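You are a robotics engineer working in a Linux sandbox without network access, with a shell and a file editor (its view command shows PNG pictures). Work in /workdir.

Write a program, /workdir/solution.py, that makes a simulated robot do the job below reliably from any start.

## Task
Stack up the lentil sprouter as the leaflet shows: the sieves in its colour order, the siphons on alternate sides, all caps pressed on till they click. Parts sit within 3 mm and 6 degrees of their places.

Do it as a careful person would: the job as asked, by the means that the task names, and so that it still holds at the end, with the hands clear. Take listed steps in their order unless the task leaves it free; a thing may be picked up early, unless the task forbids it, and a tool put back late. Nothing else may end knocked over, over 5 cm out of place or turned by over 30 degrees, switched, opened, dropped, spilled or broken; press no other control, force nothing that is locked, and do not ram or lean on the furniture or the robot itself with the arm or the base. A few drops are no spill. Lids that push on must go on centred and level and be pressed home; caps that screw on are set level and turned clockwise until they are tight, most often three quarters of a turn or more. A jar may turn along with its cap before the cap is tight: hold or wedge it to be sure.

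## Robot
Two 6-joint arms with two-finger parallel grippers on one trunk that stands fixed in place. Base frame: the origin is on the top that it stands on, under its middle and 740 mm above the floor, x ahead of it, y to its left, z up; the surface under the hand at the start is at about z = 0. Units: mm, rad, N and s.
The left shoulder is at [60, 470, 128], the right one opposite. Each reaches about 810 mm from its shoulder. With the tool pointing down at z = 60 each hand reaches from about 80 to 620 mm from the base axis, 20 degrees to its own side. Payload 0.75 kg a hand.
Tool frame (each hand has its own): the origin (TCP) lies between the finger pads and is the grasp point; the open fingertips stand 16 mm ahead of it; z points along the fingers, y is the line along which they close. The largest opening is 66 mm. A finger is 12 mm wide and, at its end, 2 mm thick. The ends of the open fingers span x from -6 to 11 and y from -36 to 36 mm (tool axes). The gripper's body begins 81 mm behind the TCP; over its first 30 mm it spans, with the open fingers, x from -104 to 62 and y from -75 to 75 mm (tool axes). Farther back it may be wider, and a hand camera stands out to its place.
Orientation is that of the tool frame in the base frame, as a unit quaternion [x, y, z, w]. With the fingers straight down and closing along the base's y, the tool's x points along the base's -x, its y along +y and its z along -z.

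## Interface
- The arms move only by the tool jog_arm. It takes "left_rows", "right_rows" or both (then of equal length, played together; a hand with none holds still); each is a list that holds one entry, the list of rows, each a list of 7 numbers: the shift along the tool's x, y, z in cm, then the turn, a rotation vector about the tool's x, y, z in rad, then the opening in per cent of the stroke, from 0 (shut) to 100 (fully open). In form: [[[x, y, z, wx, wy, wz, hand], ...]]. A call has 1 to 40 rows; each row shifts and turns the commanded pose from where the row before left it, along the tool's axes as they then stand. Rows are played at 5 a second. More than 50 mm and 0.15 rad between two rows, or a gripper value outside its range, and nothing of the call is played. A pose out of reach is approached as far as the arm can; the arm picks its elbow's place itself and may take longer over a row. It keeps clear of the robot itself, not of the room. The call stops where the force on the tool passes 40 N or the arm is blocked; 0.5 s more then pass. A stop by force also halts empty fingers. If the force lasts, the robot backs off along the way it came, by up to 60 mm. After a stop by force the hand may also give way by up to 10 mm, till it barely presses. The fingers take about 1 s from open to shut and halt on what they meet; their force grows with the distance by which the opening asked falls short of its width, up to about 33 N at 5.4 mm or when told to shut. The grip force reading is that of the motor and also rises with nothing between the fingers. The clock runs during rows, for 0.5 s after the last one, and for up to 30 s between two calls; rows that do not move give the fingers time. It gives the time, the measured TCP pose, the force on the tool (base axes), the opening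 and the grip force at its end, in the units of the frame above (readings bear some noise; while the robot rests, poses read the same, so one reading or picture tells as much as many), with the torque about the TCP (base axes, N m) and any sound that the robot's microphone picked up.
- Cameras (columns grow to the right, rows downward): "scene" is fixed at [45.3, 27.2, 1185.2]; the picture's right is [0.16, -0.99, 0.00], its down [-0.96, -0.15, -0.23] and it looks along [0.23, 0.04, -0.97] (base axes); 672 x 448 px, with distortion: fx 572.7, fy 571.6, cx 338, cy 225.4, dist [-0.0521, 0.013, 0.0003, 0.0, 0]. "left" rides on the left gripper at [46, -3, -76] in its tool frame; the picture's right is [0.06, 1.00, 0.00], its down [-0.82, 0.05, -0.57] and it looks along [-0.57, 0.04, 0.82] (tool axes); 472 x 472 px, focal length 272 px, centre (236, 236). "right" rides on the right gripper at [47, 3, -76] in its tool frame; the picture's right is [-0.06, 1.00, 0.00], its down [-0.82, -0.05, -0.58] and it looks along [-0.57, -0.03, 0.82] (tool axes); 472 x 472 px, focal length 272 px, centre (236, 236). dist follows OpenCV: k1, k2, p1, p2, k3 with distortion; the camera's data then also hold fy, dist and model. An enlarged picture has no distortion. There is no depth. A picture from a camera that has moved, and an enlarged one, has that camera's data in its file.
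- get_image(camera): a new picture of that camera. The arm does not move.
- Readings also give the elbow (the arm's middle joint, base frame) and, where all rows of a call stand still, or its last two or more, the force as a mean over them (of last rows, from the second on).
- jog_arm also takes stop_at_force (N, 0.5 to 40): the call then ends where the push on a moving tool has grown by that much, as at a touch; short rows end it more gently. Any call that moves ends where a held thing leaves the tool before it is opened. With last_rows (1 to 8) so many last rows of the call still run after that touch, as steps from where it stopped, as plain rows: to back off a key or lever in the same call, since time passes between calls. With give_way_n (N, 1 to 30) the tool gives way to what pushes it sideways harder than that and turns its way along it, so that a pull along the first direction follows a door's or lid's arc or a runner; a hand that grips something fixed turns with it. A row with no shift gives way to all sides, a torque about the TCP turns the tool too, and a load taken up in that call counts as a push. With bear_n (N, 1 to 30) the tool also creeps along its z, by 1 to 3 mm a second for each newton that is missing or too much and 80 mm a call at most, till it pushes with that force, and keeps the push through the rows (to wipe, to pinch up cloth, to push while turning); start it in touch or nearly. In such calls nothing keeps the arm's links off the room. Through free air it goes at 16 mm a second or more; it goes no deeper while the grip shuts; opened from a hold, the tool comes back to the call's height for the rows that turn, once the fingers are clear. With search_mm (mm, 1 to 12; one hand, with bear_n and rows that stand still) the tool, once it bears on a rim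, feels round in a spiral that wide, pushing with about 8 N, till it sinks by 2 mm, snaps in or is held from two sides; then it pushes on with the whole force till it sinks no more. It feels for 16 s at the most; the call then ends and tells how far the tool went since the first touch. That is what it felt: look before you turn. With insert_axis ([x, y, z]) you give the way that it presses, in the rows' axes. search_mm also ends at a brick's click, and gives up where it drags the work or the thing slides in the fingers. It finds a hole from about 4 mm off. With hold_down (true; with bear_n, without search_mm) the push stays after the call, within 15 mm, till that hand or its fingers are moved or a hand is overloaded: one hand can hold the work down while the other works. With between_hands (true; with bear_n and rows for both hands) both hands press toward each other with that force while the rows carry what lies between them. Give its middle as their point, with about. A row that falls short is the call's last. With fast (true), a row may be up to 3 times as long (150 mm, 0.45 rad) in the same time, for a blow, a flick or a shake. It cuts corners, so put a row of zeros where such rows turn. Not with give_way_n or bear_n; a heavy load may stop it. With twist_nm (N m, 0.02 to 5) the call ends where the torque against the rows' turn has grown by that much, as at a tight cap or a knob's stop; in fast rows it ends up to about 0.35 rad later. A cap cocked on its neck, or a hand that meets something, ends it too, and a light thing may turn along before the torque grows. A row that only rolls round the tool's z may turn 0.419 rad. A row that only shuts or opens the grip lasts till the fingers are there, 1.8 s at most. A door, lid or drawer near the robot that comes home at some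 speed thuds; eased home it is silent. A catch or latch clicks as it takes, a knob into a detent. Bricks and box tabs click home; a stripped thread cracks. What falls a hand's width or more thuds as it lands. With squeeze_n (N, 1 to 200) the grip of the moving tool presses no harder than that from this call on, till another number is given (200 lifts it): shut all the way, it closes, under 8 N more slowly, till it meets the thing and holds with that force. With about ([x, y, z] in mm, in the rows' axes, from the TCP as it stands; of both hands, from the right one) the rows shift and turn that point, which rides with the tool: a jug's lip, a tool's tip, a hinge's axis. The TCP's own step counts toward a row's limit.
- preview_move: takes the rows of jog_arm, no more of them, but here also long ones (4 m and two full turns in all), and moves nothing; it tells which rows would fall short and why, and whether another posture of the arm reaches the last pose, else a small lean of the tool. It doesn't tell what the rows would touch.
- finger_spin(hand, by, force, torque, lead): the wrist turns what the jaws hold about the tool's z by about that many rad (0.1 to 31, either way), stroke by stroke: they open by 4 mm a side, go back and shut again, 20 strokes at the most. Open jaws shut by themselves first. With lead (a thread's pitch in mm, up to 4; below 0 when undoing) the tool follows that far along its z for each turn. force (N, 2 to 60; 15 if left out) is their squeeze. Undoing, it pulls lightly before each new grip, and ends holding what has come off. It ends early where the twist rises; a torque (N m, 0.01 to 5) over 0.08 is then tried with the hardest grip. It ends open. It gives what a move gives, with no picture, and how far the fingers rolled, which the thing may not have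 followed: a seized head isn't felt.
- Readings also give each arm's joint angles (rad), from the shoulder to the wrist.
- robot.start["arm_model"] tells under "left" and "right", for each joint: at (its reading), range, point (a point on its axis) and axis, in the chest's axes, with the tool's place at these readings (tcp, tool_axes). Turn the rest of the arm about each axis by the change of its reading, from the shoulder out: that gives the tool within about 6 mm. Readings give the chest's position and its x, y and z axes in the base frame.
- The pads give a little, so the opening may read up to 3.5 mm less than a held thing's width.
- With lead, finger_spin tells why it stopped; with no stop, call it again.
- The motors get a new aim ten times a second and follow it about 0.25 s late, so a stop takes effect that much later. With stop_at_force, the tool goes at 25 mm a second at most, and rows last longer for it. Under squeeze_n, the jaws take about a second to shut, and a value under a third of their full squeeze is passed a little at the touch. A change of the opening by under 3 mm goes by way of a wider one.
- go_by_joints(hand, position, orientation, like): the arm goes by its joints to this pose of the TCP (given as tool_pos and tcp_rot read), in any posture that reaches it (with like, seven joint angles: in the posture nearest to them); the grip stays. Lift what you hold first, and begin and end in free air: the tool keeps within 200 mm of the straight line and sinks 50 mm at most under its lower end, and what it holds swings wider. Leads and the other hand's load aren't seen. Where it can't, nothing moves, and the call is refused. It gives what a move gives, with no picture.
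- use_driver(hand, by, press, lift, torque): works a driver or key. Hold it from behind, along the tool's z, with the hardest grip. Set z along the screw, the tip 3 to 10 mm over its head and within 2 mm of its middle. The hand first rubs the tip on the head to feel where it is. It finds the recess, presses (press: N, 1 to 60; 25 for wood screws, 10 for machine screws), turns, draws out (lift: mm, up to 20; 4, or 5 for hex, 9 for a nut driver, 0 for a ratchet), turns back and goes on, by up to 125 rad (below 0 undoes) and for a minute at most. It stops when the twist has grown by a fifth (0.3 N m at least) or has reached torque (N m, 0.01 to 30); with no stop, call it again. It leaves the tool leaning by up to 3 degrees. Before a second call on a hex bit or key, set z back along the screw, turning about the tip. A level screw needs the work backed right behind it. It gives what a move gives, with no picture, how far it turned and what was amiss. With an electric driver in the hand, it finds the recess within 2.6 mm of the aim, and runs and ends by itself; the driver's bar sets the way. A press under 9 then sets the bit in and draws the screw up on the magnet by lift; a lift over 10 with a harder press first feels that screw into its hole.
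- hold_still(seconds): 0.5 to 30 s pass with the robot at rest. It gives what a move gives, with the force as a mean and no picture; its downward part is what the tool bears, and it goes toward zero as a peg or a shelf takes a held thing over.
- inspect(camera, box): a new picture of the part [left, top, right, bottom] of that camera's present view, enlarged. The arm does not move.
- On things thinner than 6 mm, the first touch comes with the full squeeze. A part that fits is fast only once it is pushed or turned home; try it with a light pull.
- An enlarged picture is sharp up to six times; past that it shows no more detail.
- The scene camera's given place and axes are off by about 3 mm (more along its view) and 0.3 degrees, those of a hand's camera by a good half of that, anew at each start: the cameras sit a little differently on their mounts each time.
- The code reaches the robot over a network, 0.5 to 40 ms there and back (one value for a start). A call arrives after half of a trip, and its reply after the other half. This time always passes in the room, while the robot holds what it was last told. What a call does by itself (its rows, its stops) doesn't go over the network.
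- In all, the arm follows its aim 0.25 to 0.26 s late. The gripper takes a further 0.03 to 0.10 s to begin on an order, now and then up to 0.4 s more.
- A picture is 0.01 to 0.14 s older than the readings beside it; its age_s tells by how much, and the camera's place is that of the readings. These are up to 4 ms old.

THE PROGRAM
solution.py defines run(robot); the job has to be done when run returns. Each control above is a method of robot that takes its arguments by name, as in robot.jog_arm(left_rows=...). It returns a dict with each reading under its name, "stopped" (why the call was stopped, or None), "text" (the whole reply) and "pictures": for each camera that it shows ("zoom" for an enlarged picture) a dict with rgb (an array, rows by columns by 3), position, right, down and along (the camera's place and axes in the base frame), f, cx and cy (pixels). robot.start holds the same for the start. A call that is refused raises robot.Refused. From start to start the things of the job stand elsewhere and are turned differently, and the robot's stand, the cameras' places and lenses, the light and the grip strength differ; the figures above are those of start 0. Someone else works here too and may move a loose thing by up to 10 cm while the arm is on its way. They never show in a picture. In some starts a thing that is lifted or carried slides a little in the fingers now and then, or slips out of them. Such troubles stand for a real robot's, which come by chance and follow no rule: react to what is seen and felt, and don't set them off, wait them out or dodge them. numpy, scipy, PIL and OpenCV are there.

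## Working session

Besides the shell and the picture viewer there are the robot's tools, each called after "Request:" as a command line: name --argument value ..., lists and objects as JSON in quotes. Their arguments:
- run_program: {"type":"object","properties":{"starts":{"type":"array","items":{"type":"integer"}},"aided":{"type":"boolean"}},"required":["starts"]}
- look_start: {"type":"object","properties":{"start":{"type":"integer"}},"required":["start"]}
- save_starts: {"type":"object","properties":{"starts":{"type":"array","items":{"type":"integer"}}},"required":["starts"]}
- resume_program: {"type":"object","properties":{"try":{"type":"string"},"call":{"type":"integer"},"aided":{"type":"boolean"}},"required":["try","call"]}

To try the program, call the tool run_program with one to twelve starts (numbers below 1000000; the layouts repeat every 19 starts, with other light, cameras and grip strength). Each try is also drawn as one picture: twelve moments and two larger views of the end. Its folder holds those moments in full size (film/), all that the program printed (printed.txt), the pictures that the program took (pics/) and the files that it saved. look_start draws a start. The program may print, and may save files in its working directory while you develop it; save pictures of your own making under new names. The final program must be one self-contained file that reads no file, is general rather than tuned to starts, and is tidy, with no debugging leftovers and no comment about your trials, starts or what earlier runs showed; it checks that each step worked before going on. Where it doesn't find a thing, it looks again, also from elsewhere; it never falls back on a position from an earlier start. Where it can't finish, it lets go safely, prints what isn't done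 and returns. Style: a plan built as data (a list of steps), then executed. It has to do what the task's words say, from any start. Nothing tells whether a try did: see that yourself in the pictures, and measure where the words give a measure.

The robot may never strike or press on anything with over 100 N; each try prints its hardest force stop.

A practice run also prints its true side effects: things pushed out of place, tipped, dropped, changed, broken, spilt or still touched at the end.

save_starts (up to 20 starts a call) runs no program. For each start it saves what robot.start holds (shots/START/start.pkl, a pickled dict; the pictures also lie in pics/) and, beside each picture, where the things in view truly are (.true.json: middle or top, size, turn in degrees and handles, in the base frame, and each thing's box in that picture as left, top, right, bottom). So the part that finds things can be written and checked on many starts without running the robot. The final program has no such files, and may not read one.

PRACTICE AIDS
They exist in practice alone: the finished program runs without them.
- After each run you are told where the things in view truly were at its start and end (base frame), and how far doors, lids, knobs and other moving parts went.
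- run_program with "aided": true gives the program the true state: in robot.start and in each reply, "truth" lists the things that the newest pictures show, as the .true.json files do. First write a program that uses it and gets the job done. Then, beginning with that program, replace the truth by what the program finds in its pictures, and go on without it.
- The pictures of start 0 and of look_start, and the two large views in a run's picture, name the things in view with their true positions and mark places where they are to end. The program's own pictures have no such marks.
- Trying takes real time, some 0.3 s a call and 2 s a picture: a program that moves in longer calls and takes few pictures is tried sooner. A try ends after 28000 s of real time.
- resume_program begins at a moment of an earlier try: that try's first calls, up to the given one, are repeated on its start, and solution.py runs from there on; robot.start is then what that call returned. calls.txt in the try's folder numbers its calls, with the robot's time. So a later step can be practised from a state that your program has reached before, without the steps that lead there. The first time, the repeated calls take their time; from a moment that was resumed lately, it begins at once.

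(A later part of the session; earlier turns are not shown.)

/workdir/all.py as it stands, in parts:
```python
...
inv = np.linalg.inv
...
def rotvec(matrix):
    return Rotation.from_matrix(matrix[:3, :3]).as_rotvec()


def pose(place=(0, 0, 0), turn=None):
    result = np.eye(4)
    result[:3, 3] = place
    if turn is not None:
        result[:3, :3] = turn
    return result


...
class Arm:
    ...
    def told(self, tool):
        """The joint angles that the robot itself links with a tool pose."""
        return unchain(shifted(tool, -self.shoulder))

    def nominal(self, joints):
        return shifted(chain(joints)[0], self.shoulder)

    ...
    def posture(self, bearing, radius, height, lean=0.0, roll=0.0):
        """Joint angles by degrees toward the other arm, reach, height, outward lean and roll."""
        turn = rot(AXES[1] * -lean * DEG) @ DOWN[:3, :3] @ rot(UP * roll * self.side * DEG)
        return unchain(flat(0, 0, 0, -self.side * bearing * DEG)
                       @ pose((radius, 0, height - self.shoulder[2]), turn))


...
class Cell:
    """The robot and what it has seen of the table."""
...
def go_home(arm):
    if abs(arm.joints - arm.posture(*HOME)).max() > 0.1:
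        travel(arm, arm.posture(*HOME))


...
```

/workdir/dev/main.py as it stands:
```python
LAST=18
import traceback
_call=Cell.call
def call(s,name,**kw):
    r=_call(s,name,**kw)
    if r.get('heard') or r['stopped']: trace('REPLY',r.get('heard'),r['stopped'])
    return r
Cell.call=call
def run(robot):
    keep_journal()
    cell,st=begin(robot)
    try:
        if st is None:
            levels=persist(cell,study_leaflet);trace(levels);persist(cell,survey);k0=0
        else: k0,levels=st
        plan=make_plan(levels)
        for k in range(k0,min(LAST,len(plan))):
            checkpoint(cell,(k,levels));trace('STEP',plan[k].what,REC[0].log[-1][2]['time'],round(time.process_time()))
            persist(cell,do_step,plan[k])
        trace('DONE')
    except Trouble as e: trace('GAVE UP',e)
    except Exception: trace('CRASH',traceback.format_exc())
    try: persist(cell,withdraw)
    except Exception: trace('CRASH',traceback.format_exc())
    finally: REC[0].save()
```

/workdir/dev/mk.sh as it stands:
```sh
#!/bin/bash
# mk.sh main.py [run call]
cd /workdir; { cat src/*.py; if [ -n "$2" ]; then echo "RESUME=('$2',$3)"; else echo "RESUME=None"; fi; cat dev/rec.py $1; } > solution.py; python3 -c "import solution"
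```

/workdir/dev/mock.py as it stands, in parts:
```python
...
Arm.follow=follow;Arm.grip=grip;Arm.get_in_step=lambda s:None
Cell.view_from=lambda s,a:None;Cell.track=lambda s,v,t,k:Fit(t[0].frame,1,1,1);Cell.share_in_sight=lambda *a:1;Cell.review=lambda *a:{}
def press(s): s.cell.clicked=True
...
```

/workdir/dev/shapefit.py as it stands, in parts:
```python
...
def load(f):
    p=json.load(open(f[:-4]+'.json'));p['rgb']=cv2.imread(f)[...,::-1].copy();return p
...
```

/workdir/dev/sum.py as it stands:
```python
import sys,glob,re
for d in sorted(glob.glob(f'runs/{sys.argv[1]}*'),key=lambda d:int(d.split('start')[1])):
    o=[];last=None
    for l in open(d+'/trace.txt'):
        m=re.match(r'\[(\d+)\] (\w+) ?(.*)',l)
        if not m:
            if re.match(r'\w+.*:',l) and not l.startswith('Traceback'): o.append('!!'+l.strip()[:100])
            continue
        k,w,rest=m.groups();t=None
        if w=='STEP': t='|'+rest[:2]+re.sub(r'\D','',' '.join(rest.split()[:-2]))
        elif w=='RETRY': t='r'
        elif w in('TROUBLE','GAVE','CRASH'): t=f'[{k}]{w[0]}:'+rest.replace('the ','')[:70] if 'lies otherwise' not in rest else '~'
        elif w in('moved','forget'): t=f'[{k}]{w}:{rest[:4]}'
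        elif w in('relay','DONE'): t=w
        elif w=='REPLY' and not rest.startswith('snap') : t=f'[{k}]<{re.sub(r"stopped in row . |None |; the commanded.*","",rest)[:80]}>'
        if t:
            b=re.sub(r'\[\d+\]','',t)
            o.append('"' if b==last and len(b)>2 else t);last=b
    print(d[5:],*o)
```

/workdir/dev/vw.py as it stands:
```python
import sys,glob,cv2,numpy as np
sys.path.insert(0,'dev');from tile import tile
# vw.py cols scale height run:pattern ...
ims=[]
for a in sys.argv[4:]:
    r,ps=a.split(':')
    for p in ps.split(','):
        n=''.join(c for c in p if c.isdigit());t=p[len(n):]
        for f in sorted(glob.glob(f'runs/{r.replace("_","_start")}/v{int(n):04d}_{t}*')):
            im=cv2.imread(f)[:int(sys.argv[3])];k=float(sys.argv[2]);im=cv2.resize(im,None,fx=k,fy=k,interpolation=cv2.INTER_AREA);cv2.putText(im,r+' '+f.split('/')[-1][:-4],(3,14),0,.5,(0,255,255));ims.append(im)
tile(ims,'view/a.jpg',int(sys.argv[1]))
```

Request:
run_program --starts '[87,95,96,97,98,99,100,101,102,103,104,105]' --aided true

```text
start 87: the program ran to its end; ended at 1152 s after 577 calls; force stops 0; side effects: none; picture: runs/028_start87/film.png
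truly, at the start (base frame, mm): 
truly, at the end (base frame, mm): drip pan middle [393.0, -1.0, 20.0], turned -90.0 degrees; sprouting tray middle [394.0, -1.0, 185.0], turned -90.0 degrees; green seed sieve middle [392.0, 16.0, 49.0], turned -90.0 degrees; sprouting tray middle [394.0, -1.0, 53.0], turned -90.0 degrees; orange seed sieve middle [394.0, -19.0, 82.0], turned -90.0 degrees; sprouting tray middle [394.0, -1.0, 86.0], turned 90.0 degrees; blue seed sieve middle [394.0, 17.0, 115.0], turned -90.0 degrees; sprouting tray middle [394.0, -1.0, 152.0], turned 90.0 degrees; yellow seed sieve middle [395.0, -18.0, 148.0], turned -90.0 degrees; sprouting tray middle [395.0, -1.0, 119.0], turned -90.0 degrees; purple seed sieve middle [394.0, 16.0, 181.0], turned 90.0 degrees; sprouter lid middle [393.0, -1.0, 213.0], turned -90.0 degrees; watering funnel middle [393.0, 35.0, 229.0], turned 44.0 degrees; vent cap middle [393.0, -41.0, 218.0], turned 142.0 degrees

start 95: the program ran to its end; ended at 1118 s after 542 calls; force stops 0; side effects: none; picture: runs/028_start95/film.png
truly, at the start (base frame, mm): 
truly, at the end (base frame, mm): drip pan middle [393.0, 70.0, 20.0], turned -90.0 degrees; sprouting tray middle [394.0, 69.0, 152.0], turned 89.0 degrees; green seed sieve middle [393.0, 88.0, 49.0], turned -90.0 degrees; sprouting tray middle [393.0, 69.0, 53.0], turned -90.0 degrees; orange seed sieve middle [392.0, 51.0, 82.0], turned -91.0 degrees; sprouting tray middle [394.0, 69.0, 185.0], turned -91.0 degrees; blue seed sieve middle [394.0, 86.0, 115.0], turned 90.0 degrees; sprouting tray middle [393.0, 69.0, 86.0], turned 90.0 degrees; yellow seed sieve middle [394.0, 52.0, 148.0], turned -93.0 degrees; sprouting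 tray middle [393.0, 69.0, 119.0], turned -91.0 degrees; purple seed sieve middle [394.0, 87.0, 181.0], turned 90.0 degrees; sprouter lid middle [394.0, 69.0, 213.0], turned -91.0 degrees; watering funnel middle [394.0, 105.0, 229.0], turned 99.0 degrees; siphon cap middle [394.0, 111.0, 83.0], turned -24.0 degrees; siphon cap middle [393.0, 27.0, 50.0], turned 93.0 degrees; vent cap middle [393.0, 29.0, 218.0], turned 17.0 degrees

start 96: the program ran to its end; ended at 1057 s after 520 calls; force stops 0; side effects: none; picture: runs/028_start96/film.png
truly, at the start (base frame, mm): drip pan middle [358.0, 35.0, 20.0], turned -90.0 degrees; sprouting tray middle [151.0, -112.0, 20.0], turned -78.0 degrees; green seed sieve middle [420.0, 303.0, 9.0], turned -113.0 degrees; sprouting tray middle [185.0, -270.0, 20.0], turned -139.0 degrees; orange seed sieve middle [289.0, 187.0, 9.0], turned -100.0 degrees; sprouting tray middle [376.0, -138.0, 20.0], turned -87.0 degrees; blue seed sieve middle [474.0, 495.0, 9.0], turned -27.0 degrees; sprouting tray middle [358.0, -310.0, 20.0], turned -93.0 degrees; yellow seed sieve middle [445.0, 163.0, 9.0], turned -109.0 degrees; sprouting tray middle [520.0, -161.0, 20.0], turned -92.0 degrees; purple seed sieve middle [337.0, 334.0, 9.0], turned -108.0 degrees; sprouter lid middle [497.0, -348.0, 15.0], turned -69.0 degrees; watering funnel middle [207.0, 13.0, 21.0], turned -85.0 degrees; siphon cap middle [168.0, 190.0, 9.0], turned 43.0 degrees; siphon cap middle [208.0, 153.0, 9.0], turned -81.0 degrees; siphon cap middle [236.0, 367.0, 9.0], turned -61.0 degrees
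truly, at the end (base frame, mm): drip pan middle [358.0, 35.0, 20.0], turned -90.0 degrees; sprouting tray middle [358.0, 34.0, 185.0], turned -90.0 degrees; green seed sieve middle [358.0, 51.0, 49.0], turned -90.0 degrees; sprouting tray middle [358.0, 33.0, 86.0], turned 90.0 degrees; orange seed sieve middle [358.0, 16.0, 82.0], turned -90.0 degrees; sprouting tray middle [357.0, 34.0, 53.0], turned -90.0 degrees; blue seed sieve middle [357.0, 52.0, 115.0], turned -90.0 degrees; sprouting tray middle [358.0, 34.0, 152.0], turned 90.0 degrees; yellow seed sieve middle [358.0, 17.0, 148.0], turned -90.0 degrees; sprouting tray middle [358.0, 33.0, 119.0], turned -90.0 degrees; purple seed sieve middle [358.0, 52.0, 181.0], turned 90.0 degrees; sprouter lid middle [359.0, 35.0, 213.0], turned -90.0 degrees; watering funnel middle [359.0, 70.0, 229.0], turned 15.0 degrees; vent cap middle [359.0, -5.0, 218.0], turned 89.0 degrees

start 97: the program ran to its end; ended at 1094 s after 560 calls; force stops 0; side effects: none; picture: runs/028_start97/film.png
truly, at the start (base frame, mm): drip pan middle [393.0, -1.0, 20.0], turned -90.0 degrees; sprouting tray middle [123.0, -83.0, 20.0], turned 76.0 degrees; green seed sieve middle [442.0, 249.0, 9.0], turned -83.0 degrees; sprouting tray middle [185.0, -263.0, 20.0], turned -50.0 degrees; orange seed sieve middle [320.0, 172.0, 9.0], turned -95.0 degrees; sprouting tray middle [414.0, -179.0, 20.0], turned -84.0 degrees; blue seed sieve middle [147.0, 240.0, 9.0], turned 1.0 degrees; sprouting tray middle [426.0, -343.0, 20.0], turned -112.0 degrees; yellow seed sieve middle [474.0, 141.0, 9.0], turned -91.0 degrees; sprouting tray middle [578.0, -276.0, 20.0], turned -75.0 degrees; purple seed sieve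 middle [326.0, 299.0, 9.0], turned -94.0 degrees; sprouter lid middle [522.0, -439.0, 15.0], turned 59.0 degrees; watering funnel middle [229.0, -10.0, 21.0], turned -71.0 degrees; siphon cap middle [310.0, -134.0, 9.0], turned -52.0 degrees; siphon cap middle [331.0, -101.0, 9.0], turned 162.0 degrees; siphon cap middle [261.0, -138.0, 9.0], turned 136.0 degrees
truly, at the end (base frame, mm): drip pan middle [393.0, -1.0, 20.0], turned -90.0 degrees; sprouting tray middle [394.0, 0.0, 119.0], turned -90.0 degrees; green seed sieve middle [392.0, 17.0, 49.0], turned -90.0 degrees; sprouting tray middle [393.0, 0.0, 86.0], turned 90.0 degrees; orange seed sieve middle [392.0, -19.0, 82.0], turned -90.0 degrees; sprouting tray middle [393.0, 0.0, 53.0], turned -90.0 degrees; sprouting tray middle [394.0, 0.0, 152.0], turned 90.0 degrees; yellow seed sieve middle [394.0, -17.0, 148.0], turned -91.0 degrees; sprouting tray middle [394.0, 0.0, 185.0], turned -90.0 degrees; sprouter lid middle [393.0, 0.0, 213.0], turned -90.0 degrees; watering funnel middle [394.0, 36.0, 229.0], turned -99.0 degrees; siphon cap middle [394.0, 42.0, 83.0], turned -102.0 degrees; siphon cap middle [393.0, -42.0, 50.0], turned -168.0 degrees; siphon cap middle [393.0, -42.0, 116.0], turned 145.0 degrees; vent cap middle [131.0, 368.0, 8.0], turned 36.0 degrees

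start 98: the program ran to its end; ended at 1051 s after 512 calls; force stops 0; side effects: none; picture: runs/028_start98/film.png
truly, at the start (base frame, mm): drip pan middle [393.0, 70.0, 20.0], turned -90.0 degrees; sprouting tray middle [268.0, -121.0, 20.0], turned -82.0 degrees; green seed sieve middle [455.0, 306.0, 9.0], turned -97.0 degrees; sprouting tray middle [212.0, -312.0, 20.0], turned -7.0 degrees; orange seed sieve middle [324.0, 192.0, 9.0], turned -117.0 degrees; sprouting tray middle [412.0, -105.0, 20.0], turned -82.0 degrees; blue seed sieve middle [395.0, 474.0, 9.0], turned -143.0 degrees; sprouting tray middle [427.0, -283.0, 20.0], turned -71.0 degrees; yellow seed sieve middle [341.0, 353.0, 9.0], turned 43.0 degrees; sprouting tray middle [542.0, -106.0, 20.0], turned -87.0 degrees; purple seed sieve middle [174.0, 221.0, 9.0], turned 126.0 degrees; sprouter lid middle [545.0, -233.0, 15.0], turned -81.0 degrees; watering funnel middle [238.0, 19.0, 21.0], turned -121.0 degrees; siphon cap middle [226.0, 292.0, 9.0], turned -67.0 degrees; siphon cap middle [363.0, 593.0, 9.0], turned -101.0 degrees; siphon cap middle [244.0, 512.0, 9.0], turned 53.0 degrees
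truly, at the end (base frame, mm): drip pan middle [393.0, 70.0, 20.0], turned -90.0 degrees; sprouting tray middle [393.0, 69.0, 185.0], turned -90.0 degrees; sprouting tray middle [394.0, 70.0, 152.0], turned 90.0 degrees; orange seed sieve middle [393.0, 51.0, 82.0], turned -90.0 degrees; sprouting tray middle [393.0, 69.0, 53.0], turned -90.0 degrees; sprouting tray middle [394.0, 69.0, 86.0], turned 90.0 degrees; yellow seed sieve middle [395.0, 54.0, 148.0], turned -90.0 degrees; sprouting tray middle [394.0, 70.0, 119.0], turned -90.0 degrees; sprouter lid middle [394.0, 69.0, 213.0], turned -90.0 degrees; watering funnel middle [393.0, 105.0, 229.0], turned 91.0 degrees; vent cap middle [394.0, 29.0, 218.0], turned 4.0 degrees

start 99: the program ran to its end; ended at 1108 s after 532 calls; force stops 0; side effects: none; picture: runs/028_start99/film.png
truly, at the start (base frame, mm): drip pan middle [393.0, 70.0, 20.0], turned -90.0 degrees; sprouting tray middle [295.0, -144.0, 20.0], turned -97.0 degrees; green seed sieve middle [454.0, 348.0, 9.0], turned -103.0 degrees; sprouting tray middle [123.0, -269.0, 20.0], turned 167.0 degrees; orange seed sieve middle [176.0, 120.0, 9.0], turned 39.0 degrees; sprouting tray middle [419.0, -122.0, 20.0], turned -99.0 degrees; blue seed sieve middle [494.0, 536.0, 9.0], turned -77.0 degrees; sprouting tray middle [355.0, -293.0, 20.0], turned -118.0 degrees; yellow seed sieve middle [473.0, 220.0, 9.0], turned -90.0 degrees; sprouting tray middle [514.0, -110.0, 20.0], turned -93.0 degrees; purple seed sieve middle [219.0, 473.0, 9.0], turned -166.0 degrees; sprouter lid middle [553.0, -338.0, 15.0], turned 117.0 degrees; watering funnel middle [249.0, 26.0, 21.0], turned -71.0 degrees; siphon cap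 middle [215.0, 186.0, 9.0], turned -73.0 degrees; siphon cap middle [281.0, 146.0, 9.0], turned 155.0 degrees; siphon cap middle [339.0, -48.0, 9.0], turned 122.0 degrees
truly, at the end (base frame, mm): drip pan middle [393.0, 70.0, 20.0], turned -90.0 degrees; sprouting tray middle [393.0, 69.0, 152.0], turned 90.0 degrees; green seed sieve middle [393.0, 87.0, 49.0], turned -90.0 degrees; sprouting tray middle [394.0, 69.0, 185.0], turned -90.0 degrees; orange seed sieve middle [393.0, 52.0, 82.0], turned 90.0 degrees; sprouting tray middle [394.0, 69.0, 119.0], turned -90.0 degrees; blue seed sieve middle [392.0, 87.0, 115.0], turned -90.0 degrees; sprouting tray middle [394.0, 69.0, 86.0], turned 90.0 degrees; yellow seed sieve middle [394.0, 52.0, 148.0], turned -90.0 degrees; sprouting tray middle [393.0, 70.0, 53.0], turned -90.0 degrees; purple seed sieve middle [393.0, 86.0, 181.0], turned -90.0 degrees; sprouter lid middle [394.0, 69.0, 213.0], turned -90.0 degrees; watering funnel middle [394.0, 105.0, 229.0], turned 40.0 degrees; vent cap middle [394.0, 29.0, 218.0], turned -68.0 degrees

start 100: the program ran to its end; ended at 1087 s after 531 calls; force stops 0; side effects: none; picture: runs/028_start100/film.png
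truly, at the start (base frame, mm): 
truly, at the end (base frame, mm): drip pan middle [393.0, 0.0, 20.0], turned -90.0 degrees; sprouting tray middle [393.0, 0.0, 86.0], turned 89.0 degrees; green seed sieve middle [394.0, 17.0, 49.0], turned -90.0 degrees; sprouting tray middle [393.0, 0.0, 185.0], turned -91.0 degrees; orange seed sieve middle [393.0, -18.0, 82.0], turned -90.0 degrees; sprouting tray middle [393.0, 0.0, 53.0], turned -90.0 degrees; blue seed sieve middle [392.0, 18.0, 115.0], turned -91.0 degrees; sprouting tray middle [393.0, 0.0, 152.0], turned 89.0 degrees; yellow seed sieve middle [392.0, -18.0, 148.0], turned -91.0 degrees; sprouting tray middle [393.0, 0.0, 119.0], turned -91.0 degrees; purple seed sieve middle [393.0, 17.0, 181.0], turned 89.0 degrees; sprouter lid middle [393.0, 0.0, 213.0], turned -91.0 degrees; watering funnel middle [393.0, 36.0, 229.0], turned -93.0 degrees; siphon cap middle [393.0, 42.0, 149.0], turned 163.0 degrees; siphon cap middle [393.0, -42.0, 182.0], turned -162.0 degrees; vent cap middle [392.0, -40.0, 218.0], turned 17.0 degrees

start 101: the program ran to its end; ended at 1098 s after 535 calls; force stops 0; side effects: none; picture: runs/028_start101/film.png
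truly, at the start (base frame, mm): 
truly, at the end (base frame, mm): drip pan middle [393.0, 70.0, 20.0], turned -90.0 degrees; sprouting tray middle [394.0, 70.0, 86.0], turned 90.0 degrees; green seed sieve middle [394.0, 86.0, 49.0], turned -90.0 degrees; sprouting tray middle [393.0, 71.0, 152.0], turned 90.0 degrees; orange seed sieve middle [393.0, 51.0, 82.0], turned -90.0 degrees; sprouting tray middle [393.0, 71.0, 185.0], turned -90.0 degrees; blue seed sieve middle [393.0, 87.0, 115.0], turned 90.0 degrees; sprouting tray middle [393.0, 70.0, 119.0], turned -90.0 degrees; yellow seed sieve middle [392.0, 52.0, 148.0], turned -90.0 degrees; sprouting tray middle [394.0, 69.0, 53.0], turned -90.0 degrees; purple seed sieve middle [393.0, 88.0, 181.0], turned 90.0 degrees; sprouter lid middle [393.0, 72.0, 213.0], turned -90.0 degrees; watering funnel middle [393.0, 108.0, 229.0], turned 92.0 degrees; vent cap middle [393.0, 32.0, 218.0], turned -87.0 degrees

start 102: the program ran to its end; ended at 1067 s after 523 calls; force stops 0; side effects: none; picture: runs/028_start102/film.png
truly, at the start (base frame, mm): drip pan middle [393.0, -1.0, 20.0], turned -90.0 degrees; sprouting tray middle [287.0, -182.0, 20.0], turned -97.0 degrees; green seed sieve middle [433.0, 336.0, 9.0], turned 124.0 degrees; sprouting tray middle [129.0, -249.0, 20.0], turned 46.0 degrees; orange seed sieve middle [290.0, 147.0, 9.0], turned -62.0 degrees; sprouting tray middle [427.0, -160.0, 20.0], turned -83.0 degrees; blue seed sieve middle [291.0, 502.0, 9.0], turned 132.0 degrees; sprouting tray middle [339.0, -403.0, 20.0], turned 42.0 degrees; yellow seed sieve middle [479.0, 127.0, 9.0], turned -58.0 degrees; sprouting tray middle [537.0, -221.0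, 20.0], turned -87.0 degrees; purple seed sieve middle [337.0, 403.0, 9.0], turned -54.0 degrees; sprouter lid middle [596.0, -368.0, 15.0], turned -150.0 degrees; watering funnel middle [268.0, -21.0, 21.0], turned -90.0 degrees; siphon cap middle [212.0, -121.0, 9.0], turned -62.0 degrees; siphon cap middle [349.0, 197.0, 9.0], turned 59.0 degrees; siphon cap middle [153.0, 79.0, 9.0], turned -49.0 degrees
truly, at the end (base frame, mm): drip pan middle [393.0, -1.0, 20.0], turned -90.0 degrees; sprouting tray middle [393.0, -1.0, 53.0], turned -90.0 degrees; sprouting tray middle [393.0, -1.0, 152.0], turned 90.0 degrees; sprouting tray middle [393.0, -1.0, 86.0], turned 90.0 degrees; blue seed sieve middle [391.0, 16.0, 115.0], turned -90.0 degrees; sprouting tray middle [393.0, -1.0, 185.0], turned -91.0 degrees; yellow seed sieve middle [392.0, -19.0, 148.0], turned -90.0 degrees; sprouting tray middle [393.0, -1.0, 119.0], turned -90.0 degrees; purple seed sieve middle [393.0, 16.0, 181.0], turned 90.0 degrees; sprouter lid middle [393.0, -1.0, 213.0], turned -91.0 degrees; watering funnel middle [394.0, 35.0, 229.0], turned 19.0 degrees; siphon cap middle [393.0, -43.0, 50.0], turned -38.0 degrees; vent cap middle [393.0, -41.0, 218.0], turned 29.0 degrees

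start 103: the program ran to its end; ended at 1094 s after 521 calls; force stops 0; side effects: none; picture: runs/028_start103/film.png
truly, at the start (base frame, mm): drip pan middle [393.0, 70.0, 20.0], turned -90.0 degrees; sprouting tray middle [276.0, -103.0, 20.0], turned -115.0 degrees; green seed sieve middle [425.0, 466.0, 9.0], turned -129.0 degrees; sprouting tray middle [173.0, -279.0, 20.0], turned 142.0 degrees; orange seed sieve middle [280.0, 226.0, 9.0], turned -90.0 degrees; sprouting tray middle [410.0, -107.0, 20.0], turned -101.0 degrees; blue seed sieve middle [249.0, 462.0, 9.0], turned 35.0 degrees; sprouting tray middle [387.0, -299.0, 20.0], turned -100.0 degrees; yellow seed sieve middle [479.0, 240.0, 9.0], turned -87.0 degrees; sprouting tray middle [498.0, -170.0, 20.0], turned -113.0 degrees; purple seed sieve middle [365.0, 326.0, 9.0], turned 132.0 degrees; sprouter lid middle [579.0, -343.0, 15.0], turned -92.0 degrees; watering funnel middle [238.0, 54.0, 21.0], turned -108.0 degrees; siphon cap middle [148.0, 19.0, 9.0], turned -88.0 degrees; siphon cap middle [211.0, 149.0, 9.0], turned -86.0 degrees; siphon cap middle [467.0, 373.0, 9.0], turned -10.0 degrees
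truly, at the end (base frame, mm): drip pan middle [393.0, 70.0, 20.0], turned -90.0 degrees; sprouting tray middle [394.0, 70.0, 185.0], turned -91.0 degrees; green seed sieve middle [393.0, 87.0, 49.0], turned -90.0 degrees; sprouting tray middle [394.0, 69.0, 152.0], turned 89.0 degrees; orange seed sieve middle [393.0, 52.0, 82.0], turned 90.0 degrees; sprouting tray middle [394.0, 69.0, 119.0], turned -90.0 degrees; blue seed sieve middle [394.0, 87.0, 115.0], turned -91.0 degrees; sprouting tray middle [393.0, 69.0, 86.0], turned 90.0 degrees; yellow seed sieve middle [392.0, 52.0, 148.0], turned -91.0 degrees; sprouting tray middle [394.0, 69.0, 53.0], turned -90.0 degrees; purple seed sieve middle [393.0, 89.0, 181.0], turned -91.0 degrees; sprouter lid middle [393.0, 70.0, 213.0], turned -91.0 degrees; watering funnel middle [394.0, 106.0, 229.0], turned 15.0 degrees; vent cap middle [393.0, 30.0, 218.0], turned -80.0 degrees

start 104: the program ran to its end; ended at 1085 s after 515 calls; force stops 0; side effects: none; picture: runs/028_start104/film.png
truly, at the start (base frame, mm): drip pan middle [370.0, 30.0, 20.0], turned -74.0 degrees; sprouting tray middle [154.0, -146.0, 20.0], turned -74.0 degrees; green seed sieve middle [447.0, 237.0, 9.0], turned -88.0 degrees; sprouting tray middle [275.0, -356.0, 20.0], turned -61.0 degrees; orange seed sieve middle [240.0, 136.0, 9.0], turned 64.0 degrees; sprouting tray middle [366.0, -179.0, 20.0], turned -60.0 degrees; blue seed sieve middle [397.0, 444.0, 9.0], turned -82.0 degrees; sprouting tray middle [449.0, -349.0, 20.0], turned -99.0 degrees; yellow seed sieve middle [473.0, 149.0, 9.0], turned -90.0 degrees; sprouting tray middle [492.0, -145.0, 20.0], turned -75.0 degrees; purple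 seed sieve middle [315.0, 262.0, 9.0], turned -90.0 degrees; sprouter lid middle [604.0, -421.0, 15.0], turned 124.0 degrees; watering funnel middle [249.0, -10.0, 21.0], turned -93.0 degrees; siphon cap middle [162.0, 10.0, 9.0], turned 29.0 degrees; siphon cap middle [134.0, 283.0, 9.0], turned -56.0 degrees; siphon cap middle [170.0, 183.0, 9.0], turned 138.0 degrees
truly, at the end (base frame, mm): drip pan middle [370.0, 30.0, 20.0], turned -74.0 degrees; sprouting tray middle [370.0, 30.0, 86.0], turned 106.0 degrees; green seed sieve middle [364.0, 48.0, 49.0], turned -73.0 degrees; sprouting tray middle [370.0, 29.0, 152.0], turned 106.0 degrees; orange seed sieve middle [374.0, 12.0, 82.0], turned 107.0 degrees; sprouting tray middle [370.0, 29.0, 119.0], turned -73.0 degrees; blue seed sieve middle [364.0, 46.0, 115.0], turned 107.0 degrees; sprouting tray middle [370.0, 29.0, 185.0], turned -74.0 degrees; yellow seed sieve middle [375.0, 14.0, 148.0], turned -73.0 degrees; sprouting tray middle [370.0, 30.0, 53.0], turned -74.0 degrees; purple seed sieve middle [365.0, 46.0, 181.0], turned 106.0 degrees; sprouter lid middle [371.0, 30.0, 213.0], turned -74.0 degrees; watering funnel middle [361.0, 64.0, 229.0], turned -119.0 degrees; vent cap middle [382.0, -8.0, 218.0], turned 43.0 degrees

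start 105: the program ran to its end; ended at 1114 s after 522 calls; force stops 0; side effects: none; picture: runs/028_start105/film.png
truly, at the start (base frame, mm): drip pan middle [393.0, 70.0, 20.0], turned -90.0 degrees; sprouting tray middle [124.0, -102.0, 20.0], turned -51.0 degrees; green seed sieve middle [138.0, 208.0, 9.0], turned -104.0 degrees; sprouting tray middle [233.0, -304.0, 20.0], turned 41.0 degrees; orange seed sieve middle [302.0, 214.0, 9.0], turned -100.0 degrees; sprouting tray middle [395.0, -150.0, 20.0], turned -86.0 degrees; blue seed sieve middle [417.0, 447.0, 9.0], turned -135.0 degrees; sprouting tray middle [411.0, -408.0, 20.0], turned -154.0 degrees; yellow seed sieve middle [468.0, 267.0, 9.0], turned -75.0 degrees; sprouting tray middle [600.0, -153.0, 20.0], turned -47.0 degrees; purple seed sieve middle [211.0, 408.0, 9.0], turned -8.0 degrees; sprouter lid middle [560.0, -268.0, 15.0], turned 142.0 degrees; watering funnel middle [243.0, -13.0, 21.0], turned -104.0 degrees; siphon cap middle [361.0, 282.0, 9.0], turned 61.0 degrees; siphon cap middle [308.0, -35.0, 9.0], turned -99.0 degrees; siphon cap middle [200.0, 33.0, 9.0], turned -146.0 degrees
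truly, at the end (base frame, mm): drip pan middle [393.0, 70.0, 20.0], turned -90.0 degrees; sprouting tray middle [394.0, 71.0, 152.0], turned 90.0 degrees; green seed sieve middle [393.0, 89.0, 49.0], turned -90.0 degrees; sprouting tray middle [394.0, 71.0, 185.0], turned -90.0 degrees; orange seed sieve middle [394.0, 53.0, 82.0], turned -90.0 degrees; sprouting tray middle [394.0, 71.0, 86.0], turned 90.0 degrees; blue seed sieve middle [394.0, 88.0, 115.0], turned 89.0 degrees; sprouting tray middle [394.0, 70.0, 53.0], turned -90.0 degrees; yellow seed sieve middle [394.0, 53.0, 148.0], turned -90.0 degrees; sprouting tray middle [394.0, 71.0, 119.0], turned -90.0 degrees; purple seed sieve middle [394.0, 88.0, 181.0], turned 90.0 degrees; sprouter lid middle [393.0, 70.0, 213.0], turned -90.0 degrees; watering funnel middle [393.0, 106.0, 229.0], turned -25.0 degrees; vent cap middle [393.0, 30.0, 218.0], turned 24.0 degrees
```

```bash
cd /workdir && sed -i 's/Cell.review=lambda \*a:{}/Cell.review=Cell.measure=lambda *a:{}/' dev/mock.py; python3 dev/sum.py 028 | sed -E 's/\[[0-9]+\]moved:[a-z]+ +//g; s/(\|[a-z]+[0-9]? (~ )?)+(\|[a-z]+[0-9]?)/\3/g'; grep -E "vent|TROUBLE" runs/028_start97/trace.txt | grep -v otherwise | cut -c1-130 | head -40
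```

```text
028_start87 |si4 relay |ve DONE
028_start95 |tr1 relay |ve [508]forget:vent [508]T:vent cap is not where it was seen DONE
028_start96 |ve DONE
028_start97 |ve relay [528]T:left arm stopped short relay [534]T:left arm stopped short relay [539]T:left arm stopped short relay [543]T:left arm stopped short relay [547]T:left arm stopped short relay [552]T:left arm stopped short relay [557]T:left arm stopped short [557]G:UP left arm stopped short
028_start98 |tr1 " |ve DONE
028_start99 |tr1 r |or r |si3 " |ve DONE
028_start100 |ve relay DONE
028_start101 |li relay |ve DONE
028_start102 |si1 [88]forget:siph [88]T:siphon cap is not where it was seen |ve DONE
028_start103 |bl [207]forget:blue [207]T:blue sieve is not where it was seen |li [427]forget:lid  [427]T:lid slipped out of fingers |ve DONE
028_start104 |fu [443]forget:funn [443]T:funnel is not where it was seen |ve DONE
028_start105 |tr1 [32]forget:tray [32]T:tray is not where it was seen |ve DONE
[73] add vent cap [126.   364.51   0.  ]
[73] stock H tray 1.00/1.00 tray 1.00/0.73 tray 1.00/0.73 blue  1.00/1.00 funne 0.94/1.00 purpl 0.96/0.98 sipho 0.99/1.00 sipho 1.
[524] STEP vent cap 1042.2 138
[524] route vent cap [126.17 364.05   0.  ] 10.549967504284568 ('left', (0, np.float64(0.6981317007977318)))
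[527] take H vent  1.00/1.00
[528] TROUBLE the left arm stopped short
[528] route vent cap [126.27 364.09  -0.  ] 10.548634722425533 ('left', (0, np.float64(0.6981317007977318)))
[531] take H vent  1.00/1.00
[533] take H vent  1.00/1.00
[534] TROUBLE the left arm stopped short
[535] route vent cap [126.29 364.11  -0.01] 10.539638885122368 ('left', (0, np.float64(0.6981317007977318)))
[538] take H vent  1.00/1.00
[539] TROUBLE the left arm stopped short
[539] route vent cap [126.29 364.13  -0.01] 10.540739965956732 ('left', (0, np.float64(0.6981317007977318)))
[542] take H vent  1.00/1.00
[543] TROUBLE the left arm stopped short
[543] route vent cap [126.29 364.12  -0.01] 10.537251602111521 ('left', (0, np.float64(0.6981317007977318)))
[546] take H vent  1.00/1.00
[547] TROUBLE the left arm stopped short
[548] route vent cap [126.29 364.12  -0.01] 10.539090227320857 ('left', (0, np.float64(0.6981317007977318)))
[551] take H vent  1.00/1.00
[552] TROUBLE the left arm stopped short
[553] route vent cap [126.28 364.14  -0.01] 10.538723648376312 ('left', (0, np.float64(0.6981317007977318)))
[556] take H vent  1.00/1.00
[557] TROUBLE the left arm stopped short
```

```bash
cd /workdir && grep -E "relay" runs/028_start97/trace.txt | tail -3; python3 - <<'E'
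import pickle,numpy as np
np.set_printoptions(precision=2,suppress=True)
L=pickle.load(open('/workdir/runs/028_start97/log.pkl','rb'))
for k in (526,528,532,534,539):
    r=L[k][2];print(k,L[k][0],np.array(r['left_tool_pos']),r['left_joint angles'],r['left_force'],r['stopped'],[ (a,b) for a,b in r.items() if not a.startswith(('left','right','chest','truth','text','time','pict','stop'))])
print(L[528][2]['text'][:300])
E
python3 dev/vw.py 2 0.5 944 028_97:527,533
```

```text
[543] relay 6.308892044957036 left [140.   0.   0.]
[548] relay 6.308841962993542 left [140.   0.   0.]
[553] relay 6.311314319317703 left [140.   0.   0.]
526 jog_arm [140.7 358.1  87.8] [0.859, -0.321, 0.0, 2.456, 0.061, 1.41, 0.136] [7.0, -5.7, -1.8] None []
528 jog_arm [139.7 359.4  87. ] [0.859, -0.323, 0.0, 2.461, 0.061, 1.41, 0.131] [4.5, -4.6, 0.1] None []
532 jog_arm [139.5 360.9  55.2] [0.859, -0.241, 0.0, 2.52, 0.058, 1.272, 0.112] [-0.4, -0.3, 5.3] None []
534 jog_arm [139.3 361.2  53.6] [0.859, -0.236, 0.0, 2.524, 0.058, 1.265, 0.108] [-0.6, 0.0, 5.3] None []
539 jog_arm [137.6 362.4  96.2] [0.862, -0.34, 0.0, 2.445, 0.056, 1.461, 0.122] [1.8, -1.3, 3.4] None []
time: 1055.2
left_tool_pos: [139.7, 359.4, 87.0]
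left_tcp_rot: [0.338, 0.919, 0.071, -0.19]
left_force: [4.5, -4.6, 0.1]
left_ft_torque: [0.17, 0.1, 0.0]
left_finger_gap: 38.0
left_grip_force: 0.0
left_joint angles: [0.859, -0.323, 0.0, 2.461, 0.061, 1.41, 0.131]
left_elbow: [32.7, 498.0, 433.9]
lef
```

View /workdir/view/a.jpg

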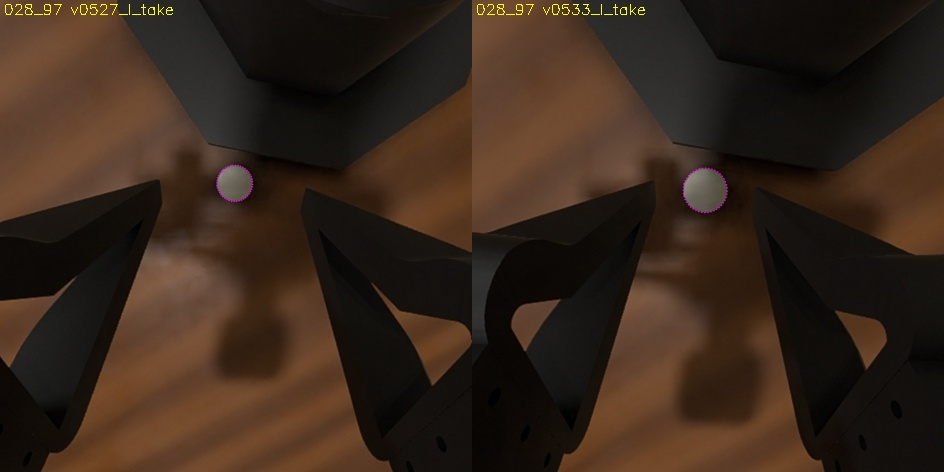

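```bash
cd /workdir && grep -hE "route vent|^\[[0-9]+\] relay" runs/022_start59/trace.txt runs/019_start40/trace.txt | cut -c1-120; cat > dev/x3.py <<'E'
def run(robot):
    cell=Cell(robot);arm=cell.arms[0];go_home(cell.arms[1]);go_home(arm)
    def pv(j):
        st=inv(arm.aim)@arm.nominal(j)
        return robot.preview_move(left_rows=[[[*map(float,st[:3,3]/10),*map(float,rotvec(st)),60.]]])
    r=pv(arm.posture(54,135,15,-22,-100));print({k:v for k,v in r.items() if k=='text'},list(r))
    print(pv(arm.posture(54,235,15,-22,0))['text'])
    print(pv(np.array([-0.859,-0.15,2.58,0.058,1.15,0.11]))['text'],arm.nominal(np.array([-0.859,-0.15,2.58,0.058,1.15,0.11])))
    print(arm.told(pose([139.3,361.2,53.6],Rotation.from_quat([0.338,0.919,0.071,-0.19]).as_matrix())))
E
bash dev/mk.sh dev/x3.py
```

```text
[476] route vent cap [129.95 370.8   -0.  ] inf None
[476] relay 6.4853064665319184 left [140.   0.   0.]
[543] route vent cap [127.5 369.6  -0. ] inf None
[543] relay 6.273041195445834 left [140.   0.   0.]
```

Request:
run_program --starts '[87]' --aided true

```text
start 87: the program ran to its end; ended at 8 s after 7 calls; force stops 0; side effects: none; picture: runs/029_start87/film.png
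truly, at the start (base frame, mm): 
truly, at the end (base frame, mm): 
{'text': "left hand would fall short: row 1 (row 1: the arm would meet the robot's body; short by 96.0 mm and 0.244 rad; no clear posture reaches the last pose from here)"} ['stopped', 'text', 'left hand would fall short', 'truth', 'pictures']
every row is in reach
left hand would fall short: row 1 (row 1: the arm would meet the robot's body; short by 49.0 mm and 0.157 rad; another posture of the arm reaches the last pose) [[ -0.48   0.84  -0.24 149.9 ]
 [  0.76   0.54   0.36 381.97]
 [  0.43  -0.01  -0.9   25.63]
 [  0.     0.     0.     1.  ]]
[-0.86 -0.24  2.53 -0.06  1.26 -0.12]
```

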